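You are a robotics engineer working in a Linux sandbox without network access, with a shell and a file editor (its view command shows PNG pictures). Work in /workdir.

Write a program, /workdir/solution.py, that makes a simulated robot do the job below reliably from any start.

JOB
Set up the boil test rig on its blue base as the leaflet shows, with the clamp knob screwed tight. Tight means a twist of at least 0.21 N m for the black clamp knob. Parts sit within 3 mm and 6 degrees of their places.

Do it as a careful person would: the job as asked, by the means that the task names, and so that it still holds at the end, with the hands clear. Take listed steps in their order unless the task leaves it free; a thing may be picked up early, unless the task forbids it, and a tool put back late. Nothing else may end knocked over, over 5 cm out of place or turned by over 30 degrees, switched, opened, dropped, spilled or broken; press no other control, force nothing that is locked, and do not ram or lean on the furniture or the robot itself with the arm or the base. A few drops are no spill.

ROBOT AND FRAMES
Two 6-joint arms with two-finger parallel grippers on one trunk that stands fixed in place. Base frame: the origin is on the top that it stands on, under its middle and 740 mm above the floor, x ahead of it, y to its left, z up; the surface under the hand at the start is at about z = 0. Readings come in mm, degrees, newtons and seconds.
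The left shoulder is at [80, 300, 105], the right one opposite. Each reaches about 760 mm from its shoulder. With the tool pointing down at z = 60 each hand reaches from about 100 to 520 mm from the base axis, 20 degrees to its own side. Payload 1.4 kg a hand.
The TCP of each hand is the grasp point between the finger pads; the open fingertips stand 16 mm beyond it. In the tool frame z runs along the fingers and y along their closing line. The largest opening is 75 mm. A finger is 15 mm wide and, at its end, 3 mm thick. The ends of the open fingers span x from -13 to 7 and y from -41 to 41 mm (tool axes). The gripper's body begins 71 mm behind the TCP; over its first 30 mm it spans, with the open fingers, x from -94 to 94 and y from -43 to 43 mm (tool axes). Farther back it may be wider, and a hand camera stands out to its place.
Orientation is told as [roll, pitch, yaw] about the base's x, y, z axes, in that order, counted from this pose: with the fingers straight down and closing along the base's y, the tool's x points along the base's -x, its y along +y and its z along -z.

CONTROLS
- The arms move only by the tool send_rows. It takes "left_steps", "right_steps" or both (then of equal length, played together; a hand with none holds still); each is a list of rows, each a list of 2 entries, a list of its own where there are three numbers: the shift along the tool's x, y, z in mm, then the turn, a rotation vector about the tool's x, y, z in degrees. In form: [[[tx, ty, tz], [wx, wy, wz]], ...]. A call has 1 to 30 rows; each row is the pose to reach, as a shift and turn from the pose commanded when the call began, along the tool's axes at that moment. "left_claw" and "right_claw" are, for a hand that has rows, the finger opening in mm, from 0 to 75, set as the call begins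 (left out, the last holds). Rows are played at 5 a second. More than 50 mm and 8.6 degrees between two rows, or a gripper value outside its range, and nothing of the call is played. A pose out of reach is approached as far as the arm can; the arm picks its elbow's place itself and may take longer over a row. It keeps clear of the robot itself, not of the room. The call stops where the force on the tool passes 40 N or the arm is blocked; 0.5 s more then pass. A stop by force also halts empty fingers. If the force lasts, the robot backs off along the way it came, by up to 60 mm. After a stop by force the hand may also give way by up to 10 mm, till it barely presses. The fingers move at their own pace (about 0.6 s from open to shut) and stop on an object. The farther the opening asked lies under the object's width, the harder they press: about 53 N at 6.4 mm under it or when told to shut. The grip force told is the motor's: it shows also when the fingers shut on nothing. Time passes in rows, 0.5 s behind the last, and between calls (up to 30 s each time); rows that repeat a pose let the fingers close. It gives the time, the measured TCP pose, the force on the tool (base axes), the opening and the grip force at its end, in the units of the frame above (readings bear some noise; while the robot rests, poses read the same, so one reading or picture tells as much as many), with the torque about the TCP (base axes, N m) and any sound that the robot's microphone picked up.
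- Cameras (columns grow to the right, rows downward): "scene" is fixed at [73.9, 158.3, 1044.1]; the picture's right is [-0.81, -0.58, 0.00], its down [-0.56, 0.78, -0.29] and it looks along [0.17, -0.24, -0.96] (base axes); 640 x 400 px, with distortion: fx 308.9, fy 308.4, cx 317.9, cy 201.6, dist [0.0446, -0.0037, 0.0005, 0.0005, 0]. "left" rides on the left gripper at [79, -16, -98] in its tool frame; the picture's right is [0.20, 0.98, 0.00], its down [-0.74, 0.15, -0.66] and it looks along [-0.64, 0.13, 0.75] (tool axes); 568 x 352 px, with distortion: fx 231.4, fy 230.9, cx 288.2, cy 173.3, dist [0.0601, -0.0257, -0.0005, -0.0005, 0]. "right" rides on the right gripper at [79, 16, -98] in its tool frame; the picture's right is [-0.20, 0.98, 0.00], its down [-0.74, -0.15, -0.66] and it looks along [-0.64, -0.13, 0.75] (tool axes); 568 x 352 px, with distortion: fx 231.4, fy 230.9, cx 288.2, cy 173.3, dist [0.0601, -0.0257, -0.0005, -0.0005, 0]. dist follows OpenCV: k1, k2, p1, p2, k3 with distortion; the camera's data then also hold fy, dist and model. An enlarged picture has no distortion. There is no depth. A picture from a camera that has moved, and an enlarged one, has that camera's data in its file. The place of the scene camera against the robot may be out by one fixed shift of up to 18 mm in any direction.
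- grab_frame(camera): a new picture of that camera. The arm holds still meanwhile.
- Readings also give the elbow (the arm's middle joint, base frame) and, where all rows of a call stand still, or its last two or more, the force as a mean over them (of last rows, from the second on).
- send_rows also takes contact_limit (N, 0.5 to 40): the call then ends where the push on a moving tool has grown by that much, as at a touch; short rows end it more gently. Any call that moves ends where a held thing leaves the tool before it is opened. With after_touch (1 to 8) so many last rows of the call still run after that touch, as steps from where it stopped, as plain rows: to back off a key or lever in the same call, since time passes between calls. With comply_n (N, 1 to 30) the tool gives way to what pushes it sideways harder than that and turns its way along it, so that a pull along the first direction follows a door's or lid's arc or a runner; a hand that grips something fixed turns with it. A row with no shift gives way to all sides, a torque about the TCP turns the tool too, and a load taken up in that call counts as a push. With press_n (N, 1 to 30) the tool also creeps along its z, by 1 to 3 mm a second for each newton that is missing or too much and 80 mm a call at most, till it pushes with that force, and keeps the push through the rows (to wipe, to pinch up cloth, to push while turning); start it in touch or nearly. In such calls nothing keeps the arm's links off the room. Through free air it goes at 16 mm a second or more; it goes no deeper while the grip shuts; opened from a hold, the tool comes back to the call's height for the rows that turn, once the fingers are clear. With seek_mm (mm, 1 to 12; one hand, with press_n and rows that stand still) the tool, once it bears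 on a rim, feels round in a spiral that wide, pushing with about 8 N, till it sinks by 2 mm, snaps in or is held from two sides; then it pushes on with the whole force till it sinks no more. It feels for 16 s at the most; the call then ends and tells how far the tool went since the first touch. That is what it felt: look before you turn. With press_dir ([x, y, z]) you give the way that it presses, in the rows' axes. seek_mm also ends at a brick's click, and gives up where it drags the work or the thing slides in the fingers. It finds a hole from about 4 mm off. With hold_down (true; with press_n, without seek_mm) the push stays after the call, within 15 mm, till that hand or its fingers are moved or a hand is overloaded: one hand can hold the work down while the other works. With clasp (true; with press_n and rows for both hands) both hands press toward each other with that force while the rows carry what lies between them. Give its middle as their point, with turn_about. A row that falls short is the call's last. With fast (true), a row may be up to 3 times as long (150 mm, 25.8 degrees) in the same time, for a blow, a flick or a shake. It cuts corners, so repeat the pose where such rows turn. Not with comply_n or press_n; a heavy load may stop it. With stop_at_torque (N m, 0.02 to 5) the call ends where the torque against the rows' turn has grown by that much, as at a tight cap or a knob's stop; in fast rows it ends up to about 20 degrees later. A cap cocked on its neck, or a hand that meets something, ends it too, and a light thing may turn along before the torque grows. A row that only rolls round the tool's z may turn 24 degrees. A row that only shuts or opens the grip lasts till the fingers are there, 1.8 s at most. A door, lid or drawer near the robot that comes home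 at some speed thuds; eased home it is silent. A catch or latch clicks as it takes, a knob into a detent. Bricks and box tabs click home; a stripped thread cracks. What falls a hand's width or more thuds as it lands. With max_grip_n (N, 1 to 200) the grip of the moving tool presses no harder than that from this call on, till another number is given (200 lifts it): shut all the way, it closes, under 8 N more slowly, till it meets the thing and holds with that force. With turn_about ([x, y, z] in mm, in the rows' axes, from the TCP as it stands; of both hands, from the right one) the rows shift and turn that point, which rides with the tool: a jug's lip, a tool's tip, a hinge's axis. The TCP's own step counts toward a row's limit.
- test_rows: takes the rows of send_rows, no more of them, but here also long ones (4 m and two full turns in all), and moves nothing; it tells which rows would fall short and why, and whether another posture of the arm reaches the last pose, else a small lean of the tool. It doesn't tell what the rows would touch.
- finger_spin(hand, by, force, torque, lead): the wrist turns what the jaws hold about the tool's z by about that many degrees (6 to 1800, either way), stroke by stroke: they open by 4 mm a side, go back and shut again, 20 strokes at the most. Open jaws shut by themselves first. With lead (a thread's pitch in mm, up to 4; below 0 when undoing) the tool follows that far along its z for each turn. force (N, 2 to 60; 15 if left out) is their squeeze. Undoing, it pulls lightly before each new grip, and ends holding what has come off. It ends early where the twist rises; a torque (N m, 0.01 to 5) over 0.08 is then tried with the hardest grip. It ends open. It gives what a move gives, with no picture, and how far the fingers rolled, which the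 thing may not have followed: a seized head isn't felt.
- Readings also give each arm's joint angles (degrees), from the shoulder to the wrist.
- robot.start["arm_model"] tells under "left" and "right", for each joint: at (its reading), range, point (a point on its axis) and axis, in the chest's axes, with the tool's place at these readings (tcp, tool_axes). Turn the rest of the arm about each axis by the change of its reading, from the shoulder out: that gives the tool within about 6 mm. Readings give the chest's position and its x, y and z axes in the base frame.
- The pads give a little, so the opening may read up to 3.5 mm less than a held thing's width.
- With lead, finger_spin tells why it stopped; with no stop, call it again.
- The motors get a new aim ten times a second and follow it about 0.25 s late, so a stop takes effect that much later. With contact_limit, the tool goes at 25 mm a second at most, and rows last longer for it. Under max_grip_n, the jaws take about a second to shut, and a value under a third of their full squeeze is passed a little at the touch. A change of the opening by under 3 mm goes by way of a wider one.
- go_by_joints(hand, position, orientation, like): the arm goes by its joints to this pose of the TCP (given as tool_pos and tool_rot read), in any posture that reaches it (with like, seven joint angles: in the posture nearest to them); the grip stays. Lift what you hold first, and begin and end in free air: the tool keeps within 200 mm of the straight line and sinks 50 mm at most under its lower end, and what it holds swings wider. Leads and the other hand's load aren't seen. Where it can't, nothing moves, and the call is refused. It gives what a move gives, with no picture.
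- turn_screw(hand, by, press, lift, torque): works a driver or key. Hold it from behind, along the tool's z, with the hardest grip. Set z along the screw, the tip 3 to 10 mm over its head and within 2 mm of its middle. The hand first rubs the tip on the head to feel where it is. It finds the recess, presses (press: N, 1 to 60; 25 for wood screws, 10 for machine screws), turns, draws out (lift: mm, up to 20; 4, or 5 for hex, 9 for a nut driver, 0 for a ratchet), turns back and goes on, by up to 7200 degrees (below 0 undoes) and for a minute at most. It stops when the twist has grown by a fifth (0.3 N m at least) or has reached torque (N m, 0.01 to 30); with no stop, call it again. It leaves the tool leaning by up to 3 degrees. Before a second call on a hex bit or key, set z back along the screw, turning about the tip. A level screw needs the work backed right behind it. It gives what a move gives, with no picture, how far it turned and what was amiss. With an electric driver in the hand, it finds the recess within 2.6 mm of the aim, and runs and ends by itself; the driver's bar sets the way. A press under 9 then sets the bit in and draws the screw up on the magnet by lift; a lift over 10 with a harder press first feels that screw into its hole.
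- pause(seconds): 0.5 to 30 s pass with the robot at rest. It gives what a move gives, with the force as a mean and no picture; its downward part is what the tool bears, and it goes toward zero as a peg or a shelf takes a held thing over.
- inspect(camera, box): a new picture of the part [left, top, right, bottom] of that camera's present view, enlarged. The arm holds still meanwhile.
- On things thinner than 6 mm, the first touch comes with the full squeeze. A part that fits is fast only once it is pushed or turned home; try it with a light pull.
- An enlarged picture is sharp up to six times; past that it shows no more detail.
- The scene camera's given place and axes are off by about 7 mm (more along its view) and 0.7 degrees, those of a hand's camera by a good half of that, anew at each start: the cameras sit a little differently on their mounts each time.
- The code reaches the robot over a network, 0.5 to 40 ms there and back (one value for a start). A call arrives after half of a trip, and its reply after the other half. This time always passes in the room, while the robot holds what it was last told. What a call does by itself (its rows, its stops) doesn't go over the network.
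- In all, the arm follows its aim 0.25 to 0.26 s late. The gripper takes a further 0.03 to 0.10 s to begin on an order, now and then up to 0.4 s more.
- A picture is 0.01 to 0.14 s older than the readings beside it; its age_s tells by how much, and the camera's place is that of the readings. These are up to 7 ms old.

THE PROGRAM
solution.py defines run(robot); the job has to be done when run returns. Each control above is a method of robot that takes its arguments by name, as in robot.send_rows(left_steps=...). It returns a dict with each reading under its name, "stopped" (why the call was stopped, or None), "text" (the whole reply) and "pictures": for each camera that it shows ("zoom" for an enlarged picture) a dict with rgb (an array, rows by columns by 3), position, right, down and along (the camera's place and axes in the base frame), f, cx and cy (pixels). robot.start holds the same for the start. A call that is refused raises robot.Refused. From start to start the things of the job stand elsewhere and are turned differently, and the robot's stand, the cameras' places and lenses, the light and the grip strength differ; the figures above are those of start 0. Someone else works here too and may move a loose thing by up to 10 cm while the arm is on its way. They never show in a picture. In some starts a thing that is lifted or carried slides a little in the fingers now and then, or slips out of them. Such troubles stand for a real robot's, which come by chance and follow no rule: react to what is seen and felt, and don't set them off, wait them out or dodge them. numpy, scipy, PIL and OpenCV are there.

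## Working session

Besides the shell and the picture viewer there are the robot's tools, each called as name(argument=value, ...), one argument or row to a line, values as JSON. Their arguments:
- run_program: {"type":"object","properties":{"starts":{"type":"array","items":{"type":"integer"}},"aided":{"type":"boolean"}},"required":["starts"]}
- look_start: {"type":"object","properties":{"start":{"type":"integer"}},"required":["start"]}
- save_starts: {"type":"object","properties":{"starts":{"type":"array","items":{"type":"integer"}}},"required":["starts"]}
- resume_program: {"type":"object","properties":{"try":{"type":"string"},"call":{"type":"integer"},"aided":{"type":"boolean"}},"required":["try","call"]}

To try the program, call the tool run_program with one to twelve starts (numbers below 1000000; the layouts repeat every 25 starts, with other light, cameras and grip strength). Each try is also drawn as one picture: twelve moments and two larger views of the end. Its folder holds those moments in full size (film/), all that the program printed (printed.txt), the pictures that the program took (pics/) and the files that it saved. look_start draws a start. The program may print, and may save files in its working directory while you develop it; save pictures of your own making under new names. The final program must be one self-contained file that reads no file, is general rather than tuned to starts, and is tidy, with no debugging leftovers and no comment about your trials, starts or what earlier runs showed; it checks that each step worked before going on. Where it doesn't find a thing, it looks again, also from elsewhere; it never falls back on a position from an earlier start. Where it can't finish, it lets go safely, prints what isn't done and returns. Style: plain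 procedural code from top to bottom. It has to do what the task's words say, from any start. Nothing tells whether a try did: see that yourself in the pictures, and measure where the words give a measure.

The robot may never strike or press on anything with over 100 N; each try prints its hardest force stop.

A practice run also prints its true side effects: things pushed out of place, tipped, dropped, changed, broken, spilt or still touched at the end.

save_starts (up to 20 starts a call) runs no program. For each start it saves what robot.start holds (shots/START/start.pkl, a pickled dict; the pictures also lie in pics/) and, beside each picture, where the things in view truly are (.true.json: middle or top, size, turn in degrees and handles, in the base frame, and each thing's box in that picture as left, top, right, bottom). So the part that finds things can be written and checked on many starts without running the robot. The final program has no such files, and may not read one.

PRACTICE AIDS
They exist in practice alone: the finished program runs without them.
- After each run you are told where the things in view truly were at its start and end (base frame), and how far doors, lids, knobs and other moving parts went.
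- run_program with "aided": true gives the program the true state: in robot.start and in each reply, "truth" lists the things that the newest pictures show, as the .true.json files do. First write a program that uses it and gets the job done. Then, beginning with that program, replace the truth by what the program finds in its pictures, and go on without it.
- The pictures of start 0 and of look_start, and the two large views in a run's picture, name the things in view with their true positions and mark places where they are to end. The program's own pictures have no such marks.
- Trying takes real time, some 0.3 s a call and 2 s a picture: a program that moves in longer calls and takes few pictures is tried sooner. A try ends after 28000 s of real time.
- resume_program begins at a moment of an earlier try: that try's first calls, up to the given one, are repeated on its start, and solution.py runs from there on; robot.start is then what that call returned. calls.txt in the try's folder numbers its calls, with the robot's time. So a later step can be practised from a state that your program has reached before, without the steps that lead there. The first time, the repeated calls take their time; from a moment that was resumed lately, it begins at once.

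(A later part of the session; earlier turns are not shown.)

```bash
cd /workdir && ls && wc -l src/*.py exp/*.py
```

```text
exp
mk.sh
pics
runs
shots
solution.py
src
start0
w
  182 src/a_kin.py
   88 src/b_mesh.py
  172 src/c_fit.py
  116 src/d_parts.py
  155 src/e_space.py
  129 src/f_motion.py
  254 src/g_view.py
  196 src/h_survey.py
   57 exp/common.py
   31 exp/e1.py
    6 exp/e10.py
   54 exp/e2.py
   11 exp/e3.py
   21 exp/e4.py
   22 exp/e5.py
   22 exp/e6.py
   17 exp/e7.py
   10 exp/e8.py
   17 exp/e9.py
   18 exp/log.py
    3 exp/wrap.py
 1581 total
```

```bash
cd /workdir && cat src/a_kin.py src/b_mesh.py
```

```text
import math

import cv2
import numpy as np
from scipy.sparse.csgraph import dijkstra
from scipy.spatial.transform import Rotation


class Record:
    """A few named values."""

    def __init__(self, **values):
        self.__dict__.update(values)


class Trouble(Exception):
    """A step that could not be done as planned."""


# ---------------------------------------------------------------- poses
# A pose is a 4 x 4 matrix in millimetres, or an array of them; angles are in degrees.

X, Y, Z = np.eye(3)
HANDS = ("left", "right")


def unit(v):
    v = np.asarray(v, float)
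    return v / np.maximum(np.linalg.norm(v, axis=-1, keepdims=True), 1e-12)


def norm(v):
    return float(np.linalg.norm(v))


def turn(rotvec):
    return cv2.Rodrigues(np.radians(np.asarray(rotvec, float)))[0]


def spin(axis, angles):
    """Turns about one unit axis by an array of angles."""
    x, y, z = axis
    K, a = np.array([[0, -z, y], [z, 0, -x], [-y, x, 0]]), np.radians(angles)[..., None, None]
    return np.eye(3) + np.sin(a) * K + (1 - np.cos(a)) * (K @ K)


def rotvec_of(R):
    return Rotation.from_matrix(R).as_rotvec(degrees=True)


def pose(p=(0, 0, 0), R=np.eye(3)):
    T = np.zeros((np.shape(p)[:-1] or np.shape(R)[:-2]) + (4, 4))
    T[..., :3, :3], T[..., :3, 3], T[..., 3, 3] = R, p, 1
    return T


def inverse(T):
    back = np.swapaxes(T[..., :3, :3], -1, -2)
    return pose(-(back @ T[..., :3, 3:])[..., 0], back)


def apply(T, points):
    shift = T[..., None, :3, 3] if T.ndim > 2 and np.ndim(points) > 1 else T[..., :3, 3]
    return np.asarray(points, float) @ np.swapaxes(T[..., :3, :3], -1, -2) + shift


def shifted(T, shift):
    return pose(T[..., :3, 3] + shift, T[..., :3, :3])


def turned(T, rotvec, about):
    R = turn(rotvec)
    return pose(about - R @ about, R) @ T


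def angle_between(a, b):
    return math.degrees(math.acos(np.clip(unit(a) @ unit(b), -1, 1)))


def wrap(angle, period=360.0):
    return (angle + period / 2) % period - period / 2


def heading(angle):
    return np.array([math.cos(math.radians(angle)), math.sin(math.radians(angle)), 0.0])


def bearing(v):
    return math.degrees(math.atan2(v[1], v[0]))


def between(A, B, s):
    return pose(A[:3, 3] + s * (B[:3, 3] - A[:3, 3]), turn(s * rotvec_of(B[:3, :3] @ A[:3, :3].T)) @ A[:3, :3])


def gap(A, B):
    return norm(A[:3, 3] - B[:3, 3]), norm(rotvec_of(A[:3, :3] @ B[:3, :3].T))


TOOL_DOWN = np.diag([-1.0, 1.0, -1.0])


def tool_axes(yaw, lean):
    """Fingers closing level, leaning from straight down toward the heading yaw."""
    return turn(Z * yaw) @ turn(-Y * lean) @ TOOL_DOWN


# ---------------------------------------------------------------- arm kinematics
# Joint values here: swing, shoulder, elbow, wrist pitch, wrist yaw, roll, the same way round for both arms.

FOOT = {"left": pose([60, 300, 0]), "right": pose([60, -300, 0])}
SHOULDER = np.array([20.0, 0.0, 105.0])
UPPER_ARM = np.array([0.0, 0.0, 264.0])
FOREARM = np.array([245.0, 0.0, 60.0])
WRIST = np.array([74.0, 0.0, 0.0])
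FLANGE_TO_TOOL = pose([166.3, 0.0, -44.0], np.array([[0.0, 0, 1], [0, 1, 0], [-1, 0, 0]]))
JOINT_AXES = np.array([Z, Y, Y, Y, -Z, X])
JOINT_STEPS = np.array([0 * X, SHOULDER, UPPER_ARM, FOREARM, WRIST, 0 * X])
LOWEST = np.array([-148.0, -88, -88, -88, -88, -118])
HIGHEST = np.array([148.0, 118, 85, 88, 88, 118])
LINK_MASSES = ((1.47, (0, 0, 132)), (0.98, (122, 0, 54)), (0.47, (55, 0, 30)), (0.4, (30, 0, 0)), (0.6, (85, 0, 0)))
LEAST_WRIST_REACH = 60.0


def chain(foot, q):
    """The frames of the six links and of the tool, for one set of joint values or an array of them."""
    frames = [foot]
    for step, axis, angle in zip(JOINT_STEPS, JOINT_AXES, np.moveaxis(q, -1, 0)):
        frames.append(frames[-1] @ pose(step, spin(axis, angle)))
    return frames[1:] + [frames[-1] @ FLANGE_TO_TOOL]


def wrist_reach(q):
    """How far the wrist stands out from the swing axis; near it, a tool pose no longer tells the swing."""
    a, b, c = np.moveaxis(np.radians(np.cumsum(q[..., 1:4], -1)), -1, 0)
    return SHOULDER[0] + UPPER_ARM[2] * np.sin(a) + FOREARM[0] * np.cos(b) + FOREARM[2] * np.sin(b) + WRIST[0] * np.cos(c)


def weight_torques(q):
    """The torques of the arm's own weight on its joints, in N m."""
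    frames = chain(np.eye(4), q)
    torques, mass, moment = np.zeros(q.shape), 0.0, 0.0
    for joint in range(5, 0, -1):
        kg, centre = LINK_MASSES[joint - 1]
        mass, moment = mass + kg, moment + kg * apply(frames[joint], centre)
        lever = moment - mass * frames[joint][..., :3, 3]
        torques[..., joint] = (np.cross(lever, -0.00981 * Z) * (frames[joint][..., :3, :3] @ JOINT_AXES[joint])).sum(-1)
    return torques


def solve_joints(foot, T, offsets=0.0):
    """The joint values for tool poses, and about how many degrees they keep from their limits."""
    T = inverse(foot) @ T
    x, z = T[..., :3, 0], T[..., :3, 2]
    w = T[..., :3, 3] - 166.3 * z - 44.0 * x
    swing = np.arctan2(w[..., 1], w[..., 0])
    c, s = np.cos(swing), np.sin(swing)
    z_out, z_side = c * z[..., 0] + s * z[..., 1], c * z[..., 1] - s * z[..., 0]
    x_out = c * x[..., 0] + s * x[..., 1]
    y_out = c * T[..., 0, 1] + s * T[..., 1, 1]
    pitch = np.arctan2(-z[..., 2], z_out)
    yaw = -np.arcsin(np.clip(z_side, -1, 1))
    sp, cp = np.sin(pitch), np.cos(pitch)
    roll = np.arctan2(sp * y_out + cp * T[..., 2, 1], -(sp * x_out + cp * x[..., 2]))
    out = np.hypot(w[..., 0], w[..., 1]) - SHOULDER[0] - WRIST[0] * cp
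    up = w[..., 2] - SHOULDER[2] + WRIST[0] * sp
    a, b, d = norm(UPPER_ARM), norm(FOREARM), np.hypot(out, up)
    shoulder = np.arctan2(out, up) - np.arccos(np.clip((a * a + d * d - b * b) / (2 * a * d), -1, 1))
    elbow = np.arccos(np.clip((d * d - a * a - b * b) / (2 * a * b), -1, 1)) - math.atan2(FOREARM[0], FOREARM[2])
    q = np.degrees(np.stack([swing, shoulder, elbow, pitch - shoulder - elbow, yaw, roll], -1))
    room = np.minimum(q - offsets - LOWEST, HIGHEST + offsets - q).min(-1)
    return q, np.minimum(room, np.minimum(a + b - 6 - d, wrist_reach(q) - LEAST_WRIST_REACH) / 2)


def joint_reading(hand, reading):
    a, side = reading[hand + "_joint angles"], -1 if hand == "left" else 1
    return np.array([side * a[0], a[1], a[3] - 90, a[4], side * (a[5] - 90), side * a[6]])


def tool_reading(hand, reading):
    R = Rotation.from_euler("xyz", reading[hand + "_tool_rot"], degrees=True).as_matrix()
    return pose(reading[hand + "_tool_pos"], R @ TOOL_DOWN)


# ---------------------------------------------------------------- meshes

def loft(rings, closed=False):
    """A solid through a row of outlines with equally many points; capped, or closed on itself like a tyre."""
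    rings = np.asarray(rings, float)
    m, n = rings.shape[:2]
    i, j = np.meshgrid(np.arange(m if closed else m - 1), np.arange(n), indexing="ij")
    a, b, c, d = (((i + di) % m * n + (j + dj) % n).ravel() for di, dj in ((0, 0), (0, 1), (1, 1), (1, 0)))
    faces = [np.stack([a, b, c], 1), np.stack([a, c, d], 1)]
    if not closed:
        k = np.arange(1, n - 1)
        faces += [np.stack([0 * k, k + 1, k], 1), np.stack([0 * k, k, k + 1], 1) + (m - 1) * n]
    return rings.reshape(-1, 3), np.vstack(faces)


def lathe(profile, at=(0, 0), closed=False, sides=40):
    """Turn a profile of (radius, height) about an upright axis."""
    a = np.arange(sides) * 2 * math.pi / sides
    grow = 1 + (1 - math.cos(math.pi / sides)) * 2 / 3
    return loft([np.stack([at[0] + grow * r * np.cos(a), at[1] + grow * r * np.sin(a), z + 0 * a], 1)
                 for r, z in profile], closed)


def prism(profile, at=(0, 0), closed=False):
    """A solid of rectangular sections (half length in x, half length in y, height)."""
    return loft([[(at[0] + sx * hx, at[1] + sy * hy, z) for sx, sy in ((1, 1), (-1, 1), (-1, -1), (1, -1))]
                 for hx, hy, z in profile], closed)


def square(profile, at=(0, 0), closed=False):
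    return prism([(h, h, z) for h, z in profile], at, closed)


def placed(T, solid):
    return apply(T, solid[0]), solid[1]


def mesh(*solids, sharp=0.85):
    """Join solids and list their edges with the two faces at each; sharp is the cosine under which a fold shows."""
    starts = np.cumsum([0] + [len(v) for v, _ in solids])
    V = np.vstack([v for v, _ in solids])
    F = np.vstack([f + s for (_, f), s in zip(solids, starts)])
    N = unit(np.cross(V[F[:, 1]] - V[F[:, 0]], V[F[:, 2]] - V[F[:, 0]]))
    ends = np.sort(np.stack([F, np.roll(F, -1, 1)], 2).reshape(-1, 2), 1)
    order = np.lexsort(ends.T)
    ends, sides = ends[order][::2], (order // 3).reshape(-1, 2)
    bend = (N[sides[:, 0]] * N[sides[:, 1]]).sum(1)
    real = bend < 0.99999
    middle = (V.min(0) + V.max(0)) / 2
    return {"V": V, "F": F, "N": N, "D": (N * V[F[:, 0]]).sum(1), "ends": ends[real], "sides": sides[real],
            "fold": bend[real] < sharp, "middle": middle, "radius": np.linalg.norm(V - middle, axis=1).max()}


def hidden(shape, eye, points, margin=0.5):
    """Which points does the shape hide from the eye? All in the shape's own frame."""
    rays = points - eye
    to_middle = shape["middle"] - eye
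    along = np.clip(rays @ to_middle / (rays * rays).sum(1), 0, 1)
    near = np.flatnonzero(np.linalg.norm(along[:, None] * rays - to_middle, axis=1) < shape["radius"])
    result = np.zeros(len(points), bool)
    height = shape["N"] @ eye - shape["D"]
    front = height > 0
    if len(near) and front.any():
        a, b, c = (shape["V"][shape["F"][front]] - eye).transpose(1, 0, 2)
        rays = rays[near].astype(np.float32)
        walls = [rays @ np.cross(u, v).astype(np.float32).T for u, v in ((b, a), (c, b), (a, c))]
        i, j = np.nonzero((walls[0] >= 0) & (walls[1] >= 0) & (walls[2] >= 0))
        slope = (rays[i] * shape["N"][front][j]).sum(1)
        reach = -height[front][j] / np.minimum(slope, -1e-9)
        result[near[i[(1 - reach) * np.linalg.norm(rays[i], axis=1) > margin]]] = True
    return result


def edge_points(shape, eye, count):
    """Points spread along the edges that show from the eye: place, direction, and the length that each counts for."""
    front = (shape["N"] @ eye > shape["D"])[shape["sides"]]
    outline = front[:, 0] != front[:, 1]
    use = np.flatnonzero(outline | (front[:, 0] & shape["fold"]))
    a, b = shape["V"][shape["ends"][use]].transpose(1, 0, 2)
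    length = np.linalg.norm(np.cross(b - a, unit(a - eye)), axis=1) + 1e-9
    total = np.cumsum(length)
    spots = (np.arange(count) + 0.5) * total[-1] / count
    k = np.searchsorted(total, spots)
    points = b[k] - ((total[k] - spots) / length[k])[:, None] * (b - a)[k]
    seen = ~hidden(shape, eye, points)
    return points[seen], unit(b - a)[k][seen], np.where(outline[use][k][seen], 1.0, 0.7) * total[-1] / count
```

```bash
cd /workdir && cat src/c_fit.py src/d_parts.py
```

```text
# ---------------------------------------------------------------- pictures and edge fitting
# A picture keeps its lens data and its tones on a log scale, so that edges count alike in light and shade.
# It may also tell which of its cells are clear of all that is known already; then only those count.

CELL = 4
LOG_TONE = np.log(np.arange(256) + 20.0).astype(np.float32)


def picture_of(shot):
    rgb = np.ascontiguousarray(shot["rgb"])
    return {"rgb": rgb, "tone": cv2.GaussianBlur(LOG_TONE[rgb], (0, 0), 0.7), "f": float(shot["f"]),
            "centre": np.array([shot["cx"], shot["cy"]], float), "size": np.array(rgb.shape[1::-1])}


def project(pic, points):
    return pic["f"] * points[..., :2] / np.maximum(points[..., 2:], 1.0) + pic["centre"]


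def in_frame(pic, points, border=3):
    uv = project(pic, points)
    inside = (points[..., 2] > 15) & (uv >= border).all(-1) & (uv < pic["size"] - 1 - border).all(-1)
    if "clear" in pic:
        inside[inside] = pic["clear"][tuple(uv[inside].astype(int).T // CELL)]
    return inside


def sample(image, uv):
    return cv2.remap(image, uv.astype(np.float32), None, cv2.INTER_LINEAR, borderMode=cv2.BORDER_REPLICATE)


def visible_edges(pic, shape, T, count, blockers=()):
    """The shape's edge points that the picture shows; T and the blockers' poses are in the camera's frame."""
    points, ways, worth = edge_points(shape, inverse(T)[:3, 3], count)
    seen = apply(T, points)
    keep = in_frame(pic, seen)
    for other, To in blockers:
        back = inverse(To)
        keep[keep] = ~hidden(other, back[:3, 3], apply(back, seen[keep]))
    return points[keep], ways[keep], worth[keep], keep.mean()


def edge_normals(pic, T, points, ways):
    seen = apply(T, points)
    uv = project(pic, seen)
    along = unit(project(pic, seen + 0.1 * ways @ T[:3, :3].T) - uv)
    return uv, np.stack([-along[:, 1], along[:, 0]], 1), along


def edge_strength(pic, uv, across, along, offsets):
    """How sharply the tone changes across each edge at each offset, less what changes along it."""
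    spots = uv[:, None] + offsets[None, :, None] * across[:, None]

    def tone(a, b):
        return sample(pic["tone"], spots + (a * across + b * along)[:, None])

    corners = tone(1, 1.5), tone(1, -1.5), tone(-1, 1.5), tone(-1, -1.5)
    step = np.linalg.norm(corners[0] + corners[1] - corners[2] - corners[3] + tone(1, 0) - tone(-1, 0), axis=2) / 3
    drift = np.linalg.norm(corners[0] - corners[1] + corners[2] - corners[3], axis=2) / 3
    return np.maximum(step - drift, 0)


def edge_candidates(pic, uv, across, along, reach):
    """For each point, the offsets of the edges found across it and how much each counts (0 to 1)."""
    offsets = np.arange(-reach - 1, reach + 2.0)
    g = edge_strength(pic, uv, across, along, offsets)
    before, here, after = g[:, :-2], g[:, 1:-1], g[:, 2:]
    peak = (here > before) & (here >= after)
    exact = offsets[1:-1] + np.clip(0.5 * (after - before) / np.maximum(2 * here - before - after, 1e-6), -0.5, 0.5)
    weight = np.where(peak, here ** 2 / (here ** 2 + 0.06 ** 2), 0) * (0.5 + 0.5 * here / (here.max(1, keepdims=True) + 1e-6))
    best = np.argsort(-weight, 1)[:, :5]
    return np.take_along_axis(exact, best, 1), np.take_along_axis(weight, best, 1)


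def match(found, weight, offset, spread):
    """Each point's distance to the edge that best explains it, and the trust in that."""
    likely = weight * np.exp(-0.5 * ((found - offset[:, None]) / spread) ** 2)
    total = likely.sum(1)
    return (likely * found).sum(1) / np.maximum(total, 1e-9) - offset, total / (total + 0.15)


def motion_rows(pic, T, points, across, middle):
    """Pixels that each point moves across its edge per mm and degree of the shape's own motion."""
    seen = apply(T, points)
    flat = seen[:, :2] / seen[:, 2:]
    pull = np.column_stack([across, -(across * flat).sum(1)]) * (pic["f"] / seen[:, 2:]) @ T[:3, :3]
    return np.hstack([pull, np.radians(np.cross(points - middle, pull))])


def nudge(step, middle):
    R = turn(step[3:])
    return pose(middle + step[:3] - R @ middle, R)


def nudge_of(T, middle):
    return np.concatenate([apply(T, middle) - middle, rotvec_of(T[:3, :3])])


def fit_pose(shape, T, sights, prior, reach=(10, 5, 2.5), count=320):
    """Move a shape from T till its edges lie on those in the pictures.

    sights holds (picture, camera pose, blockers); prior is the information (6 x 6) that holds the shape to T, on
    its own axes. Gives the pose, the share of its edges that is in view, the share of these that was found, the
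    evidence (the length found beyond chance) and the information that the pictures add.
    """
    fit, middle = Record(pose=T, in_view=0.0, share=0.0, evidence=0.0, told=np.zeros((6, 6))), shape["middle"]
    for pixels in reach:
        data, fit.in_view = [], 0.0
        for pic, C, blockers in sights:
            back = inverse(C)
            points, ways, worth, in_view = visible_edges(pic, shape, back @ fit.pose, count, [(m, back @ To) for m, To in blockers])
            fit.in_view = max(fit.in_view, in_view)
            if len(points) > 5:
                uv, across, along = edge_normals(pic, back @ fit.pose, points, ways)
                data.append((motion_rows(pic, back @ fit.pose, points, across, middle), worth,
                             *edge_candidates(pic, uv, across, along, math.ceil(max(1.5 * pixels, 4)))))
        if not data:
            break
        J, worth, found, weight = (np.concatenate(column) for column in zip(*data))
        gone, step = nudge_of(inverse(T) @ fit.pose, middle), np.zeros(6)
        for spread in pixels * np.array([0.8, 0.8, 0.65, 0.5, 0.4, 0.4]):
            miss, trust = match(found, weight, J @ step, spread)
            w = trust * worth / (worth.max() * POINTS_PER_CLUE * max(spread, 1.0) ** 2)
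            fit.told = J.T @ (J * w[:, None])
            step += np.linalg.solve(fit.told + prior, J.T @ (w * miss) - prior @ (gone + step))
        met = (weight * np.exp(-0.5 * ((found - (J @ step)[:, None]) / max(0.55 * reach[-1], 1.3)) ** 2)).max(1)
        fit.pose, fit.share, fit.evidence = fit.pose @ nudge(step, middle), met @ worth / worth.sum(), (met - CHANCE) @ worth
    return fit


CHANCE = 0.42
POINTS_PER_CLUE = 6.0


def held_by(mm, degrees):
    return np.diag(1.0 / np.concatenate([np.broadcast_to(mm, 3), np.broadcast_to(degrees, 3)]) ** 2)


def edge_maps(pic, shrink):
    """For eight directions, how much of an edge runs that way at each pixel of the shrunk picture."""
    tone = cv2.resize(pic["tone"], None, fx=1 / shrink, fy=1 / shrink, interpolation=cv2.INTER_AREA)
    gx, gy = (cv2.Sobel(tone, cv2.CV_32F, dx, 1 - dx, scale=0.25) for dx in (1, 0))
    xx, xy, yy = (gx * gx).sum(2), (gx * gy).sum(2), (gy * gy).sum(2)
    power = np.hypot(xx - yy, 2 * xy) * (pic["shown"][::shrink, ::shrink][:len(xx), :len(xx)] if "shown" in pic else 1)
    way, strength = np.arctan2(2 * xy, xx - yy), power / (power + 0.08 ** 2)
    maps = [strength * np.maximum(np.cos(way - k * math.pi / 4), 0) ** 2 for k in range(8)]
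    return np.array([cv2.GaussianBlur(here, (0, 0), 0.8) - 0.6 * cv2.blur(here, (13, 13)) for here in maps], np.float32)


def outline_of(kind, eye):
    """The kind's edge points as seen from about that direction."""
    cell = tuple(np.round(5 * unit(eye - kind.middle)))
    if cell not in kind.outlines:
        kind.outlines[cell] = edge_points(kind.shape, kind.middle + 350 * unit(cell), 130)
    return kind.outlines[cell]


def best_shifts(pic, kind, poses, pixels, shrink):
    """Slide the edges over the picture for each pose in the camera's frame; its best score and shift in pixels."""
    r = int(pixels / shrink)
    maps = np.pad(edge_maps(pic, shrink), [(0, 0)] + [(2 * r + 1, 2 * r + 1)] * 2)
    windows = np.lib.stride_tricks.sliding_window_view(maps, (2 * r + 1, 2 * r + 1), (1, 2))
    found = []
    for T in poses:
        points, ways, worth = outline_of(kind, -T[:3, 3] @ T[:3, :3])
        uv, across, _ = edge_normals(pic, T, points, ways)
        x, y = np.clip(np.round((uv + 0.5) / shrink + r + 0.5), 0, np.array(windows.shape[2:0:-1]) - 1).astype(int).T
        directions = np.round(np.arctan2(across[:, 1], across[:, 0]) * 8 / math.pi).astype(int) % 8
        score = np.einsum("n,nyx->xy", worth.astype(np.float32), windows[directions, y, x]) - 0.15 * worth.sum()
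        found.append((score.max(), shrink * (np.array(np.unravel_index(score.argmax(), score.shape), float) - r)))
    return found


# ---------------------------------------------------------------- the parts
# Each kind has a mesh to see it by, blocks to keep clear of, and grips as (point, heading, width, merit).

def block(centre, half, corner=0.0, R=np.eye(3)):
    return pose(centre, R), np.array(half, float), corner


def box(low, high):
    return block(np.add(low, high) / 2, np.subtract(high, low) / 2)


def drum(radius, bottom, top, at=(0, 0)):
    return block([*at, (bottom + top) / 2], [radius, radius, (top - bottom) / 2], radius)


def moved(T, blocks):
    return [(T @ P, half, corner) for P, half, corner in blocks]


def grips(width, heights, along=(0,), headings=(0,), merit=0.0):
    """The first height holds best; each one after it is a little worse."""
    return [(np.array([x, 0.0, z]), h, width, merit - 0.5 * i) for i, z in enumerate(heights) for x in along for h in headings]


def skin_of(shape, spacing):
    """Points along a shape's sharp edges, about that far apart."""
    a, b = shape["V"][shape["ends"][shape["fold"]]].transpose(1, 0, 2)
    points = np.vstack([np.linspace(u, v, 2 + int(2 * norm(u - v) / spacing)) for u, v in zip(a, b)])
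    return points[np.unique(np.floor(points / spacing), axis=0, return_index=True)[1]]


def kind(name, solids, blocks=(), holds=(), turns=1, flips=False, rests=(0,)):
    """turns: how often it maps on itself about its axis (24 when round); rests: the tilts that it can lie at."""
    shape = mesh(*solids)
    same = pose(R=spin(Z, np.arange(turns) * 360.0 / turns))
    periods = [360 / (1 + flips) if rest % 180 else 1 if turns == ROUND else 360 / turns for rest in rests]
    lies = [spin(Z, np.arange(0, period, 7.5)) @ turn(X * rest) for rest, period in zip(rests, periods)]
    return Record(name=name, shape=shape, blocks=list(blocks), grips=list(holds), turns=turns, lies=np.vstack(lies),
                  same=np.concatenate([same, same @ pose(R=turn(Y * 180))]) if flips else same,
                  middle=shape["middle"], radius=shape["radius"], skin=skin_of(shape, 7.0), outlines={})


def sleeve(half):
    return square([(9.3, -half), (11.5, -half), (11.5, half), (9.3, half), (7.6, half - 1.8), (7.6, 1.8 - half)], closed=True)


def slot(at, across):
    profile = [(47.2, 1.8, 14), (50.1, 4.85, 14), (50.1, 4.85, 28), (49, 2.7, 28), (47.2, 1.8, 26)]
    return prism([(b, a, z) if across else (a, b, z) for a, b, z in profile], at, closed=True)


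ROUND = 24
STOVE, POST, BACK_SLOT, SIDE_SLOT = (-5, 22), (-5, -68), (55, 22), (-5, 88)

BASE_SOLIDS = [
    prism([(67 - back, 100 - back, z) for back, z in ((1.4, 4.3), (0.4, 4.7), (0, 5.7), (0, 12.5), (0.4, 13.5), (1.4, 13.9))]),
    lathe([(29.2, 14), (31.5, 14), (31.5, 17.5), (30.2, 17.5), (29.2, 16.5)], STOVE, closed=True),
    square([(7, 14), (7, 166.3), (4.5, 171.5)], POST), lathe([(3.7, 171.5), (3.7, 185), (2.7, 186)], POST, sides=16),
    slot(SIDE_SLOT, False), slot(BACK_SLOT, True)]
BASE = kind("blue base", BASE_SOLIDS,
            [box((-67, -100, 0), (67, 100, 14)), drum(32, 14, 18, STOVE), box((-12, -75, 14), (2, -61, 171)),
             drum(4, 171, 186, POST), box((-55, 83, 14), (45, 93, 28)), box((50, -28, 14), (60, 72, 28))])
BENCH = mesh(*BASE_SOLIDS, prism([(150, 380, -9), (150, 380, 0)], (30, 0)))
TILE = kind("heat tile", [lathe([(26.5, -7), (28, -5.5), (28, 6.5), (27.5, 7), (22.2, 7), (21.2, 6), (21.2, 0.5)])],
            [drum(28, -7, 7)], grips(56, (3, 4.5, 6, 7.5)), ROUND, rests=(0, 180))
BURNER = kind("burner", [lathe([(19, -11), (20, -10), (20, 9.5), (18.5, 11), (13.5, 11), (12, 9.5), (12, -7)])],
              [drum(20, -11, 11)], grips(40, (3, 5, 7, 9)), ROUND, rests=(0, 90, 180))
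WICK = kind("wick", [lathe([(10, -15), (11, -14), (11, 14), (10, 15)])],
            [drum(11, -15, 15)], grips(22, (8, 10.5, 12, 13.5)), ROUND, True, (0, 90))
SIMMER = kind("simmer ring", [lathe([(21.5, -6), (23, -6), (23, 5), (22, 6), (13.1, 6), (13.1, 2), (21.5, 2)], closed=True)],
              [drum(23, -6, 6)], grips(46, (1.5, 3, 4.5, 6)), ROUND, rests=(0, 180))
SPACER = kind("spacer", [sleeve(29.5)], [block((0, 0, 0), (11.5, 11.5, 29.5))], grips(23, (19, 23, 26)), 4, True, (0, 90))
POT_RING = kind("pot ring", [
    sleeve(10), prism([(23.5, 6, -10), (23.5, 6, 2)], (34.9, 0)),
    lathe([(21.5, -10), (33, -10), (33, 2), (30.5, 2), (29.5, 1), (29.5, -7.5), (21.5, -7.5)], (90, 0), closed=True)],
    [block((0, 0, 0), (11.5, 11.5, 10)), box((11, -6, -10), (58, 6, 2)), drum(33, -10, 2, (90, 0))],
    grips(23, (2, 5), headings=(0, 180)) + grips(12, (-2.5, 0, 2), (22, 34, 46), (0, 180), -0.5)
    + grips(66, (-2.5, 0), (90,), range(0, 360, 20), -2), rests=(0, 180))
POT = kind("pot", [lathe([(26, -25), (28, -23), (28, 25), (26.5, 25), (26.5, -23)])],
           [drum(28, -25, 25)], grips(56, (14, 18)), ROUND, rests=(0, 90, 180))
LID = kind("lid", [lathe([(23.5, -8.5), (25, -3), (29, -3), (29, 0), (13, 0), (13, 8.5), (9, 8.5), (7.5, 7), (7.5, -8.5)], closed=True)],
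           [drum(25, -8.5, -3), drum(29, -3, 0), drum(13, 0, 8.5)],
           grips(26, (6, 7.5, 9, 10.5)) + grips(58, (-1.5, 1), merit=-4), ROUND, rests=(0, 180))
BUNG = kind("bung", [lathe([(6.8, -8.5), (7.4, -0.4), (11, -0.4), (11, 8.5), (6.3, 8.5), (3.9, 4), (3.9, -8.5)], closed=True)],
            [drum(7.4, -8.5, -0.4), drum(11, -0.4, 8.5)], grips(22, (4, 6, 7.5, 9, 10.5)) + grips(22, (2, 0.5), merit=-1),
            ROUND, rests=(0, 90, 180))
PROBE_ARM = kind("probe arm", [
    sleeve(10), prism([(35.5, 6, -5), (35.5, 6, 5.5)], (46.9, 0)),
    lathe([(3, -4), (9, -4), (9, 8), (5.4, 8), (3, 4)], (90, 0), closed=True, sides=24)],
    [block((0, 0, 0), (11.5, 11.5, 10)), box((11, -6, -5), (82, 6, 6)), drum(9, -4, 8, (90, 0))],
    grips(23, (2, 5), headings=(0, 180)) + grips(12, (0, 2.5), (24, 40, 60), (0, 180), -0.5), rests=(0, 180))
KNOB = kind("knob", [lathe([(4.3, 0), (4.3, -11), (9.6, -11), (9.6, -3), (15.7, -3), (15.7, 10), (14.9, 11)])],
            [drum(10, -11, -3), drum(16, -3, 11)], grips(32, (4, 6, 8)), ROUND, rests=(0, 90, 180))
THERMOMETER = kind("thermometer", [lathe([(0.5, -44), (1.6, -39), (1.6, 32), (21, 32), (21, 43.5)])],
                   [drum(2, -44, 32), drum(21, 32, 44)], grips(42, (38, 40)), ROUND, rests=(90, 76, 180))
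SCREEN = kind("draft screen", [prism([(43, 1, -45), (46, 1, -42), (46, 1, 42), (43, 1, 45)])],
              [block((0, 0, 0), (46, 1, 45))], grips(2, (33, 38), (0, -20, 20, -36, 36)), 2, rests=(0,))
LEAFLET = kind("leaflet", [placed(pose(R=turn(Y * 27)), prism([(0.5, 210, 0), (0.5, 210, 297)]))],
               [block((69, 0, 132), (4, 212, 150), R=turn(Y * 27)), box((20, -212, 0), (193, 212, 30))])

LEAFLET_ROOM = block((260, 0, 132), (8, 600, 150), R=turn(Y * 27))

# The bench's fixed furniture, from the point on the board under the middle of the blue base.
BOARD = box((-120, -380, -9), (180, 380, 0))
FURNITURE = [box((102, 122, 0), (120, 228, 15)), box((102, 247, 0), (120, 353, 15)), drum(14, 0, 43, (120, -340)),
             box((405, -1500, 0), (900, 1500, 900)), box((-900, 605, 0), (900, 900, 900)), box((-900, -1500, 650), (900, 1500, 900))]

PARTS = [TILE, BURNER, WICK, SIMMER, SPACER, POT_RING, SPACER, POT, LID, BUNG, PROBE_ARM, KNOB, THERMOMETER, SCREEN, SCREEN]

# Colours against the grey table, on the log scale: brightness, red less green, green less blue.
COLOURS = {TILE: (0.34, 0.13, 0.24), BURNER: (-0.15, 0.29, 0.67), WICK: (0.5, 0.06, 0.12), SIMMER: (0.08, 0.47, 0.44),
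           SPACER: (-0.7, 0.05, 0.1), POT_RING: (-0.55, 0.78, 0.18), POT: (-0.1, 0.04, 0.05), LID: (0.0, 0.27, 0.35),
           BUNG: (-0.15, 0.65, 0.46), PROBE_ARM: (-0.38, -0.44, 0.41), KNOB: (-0.45, 0.03, 0.04), THERMOMETER: (-0.1, 0.08, 0.1)}
GROUND_COLOURS = np.array([(0, 0, 0), (0.18, 0.19, 0.27), (-0.19, -0.16, -0.17)])
```

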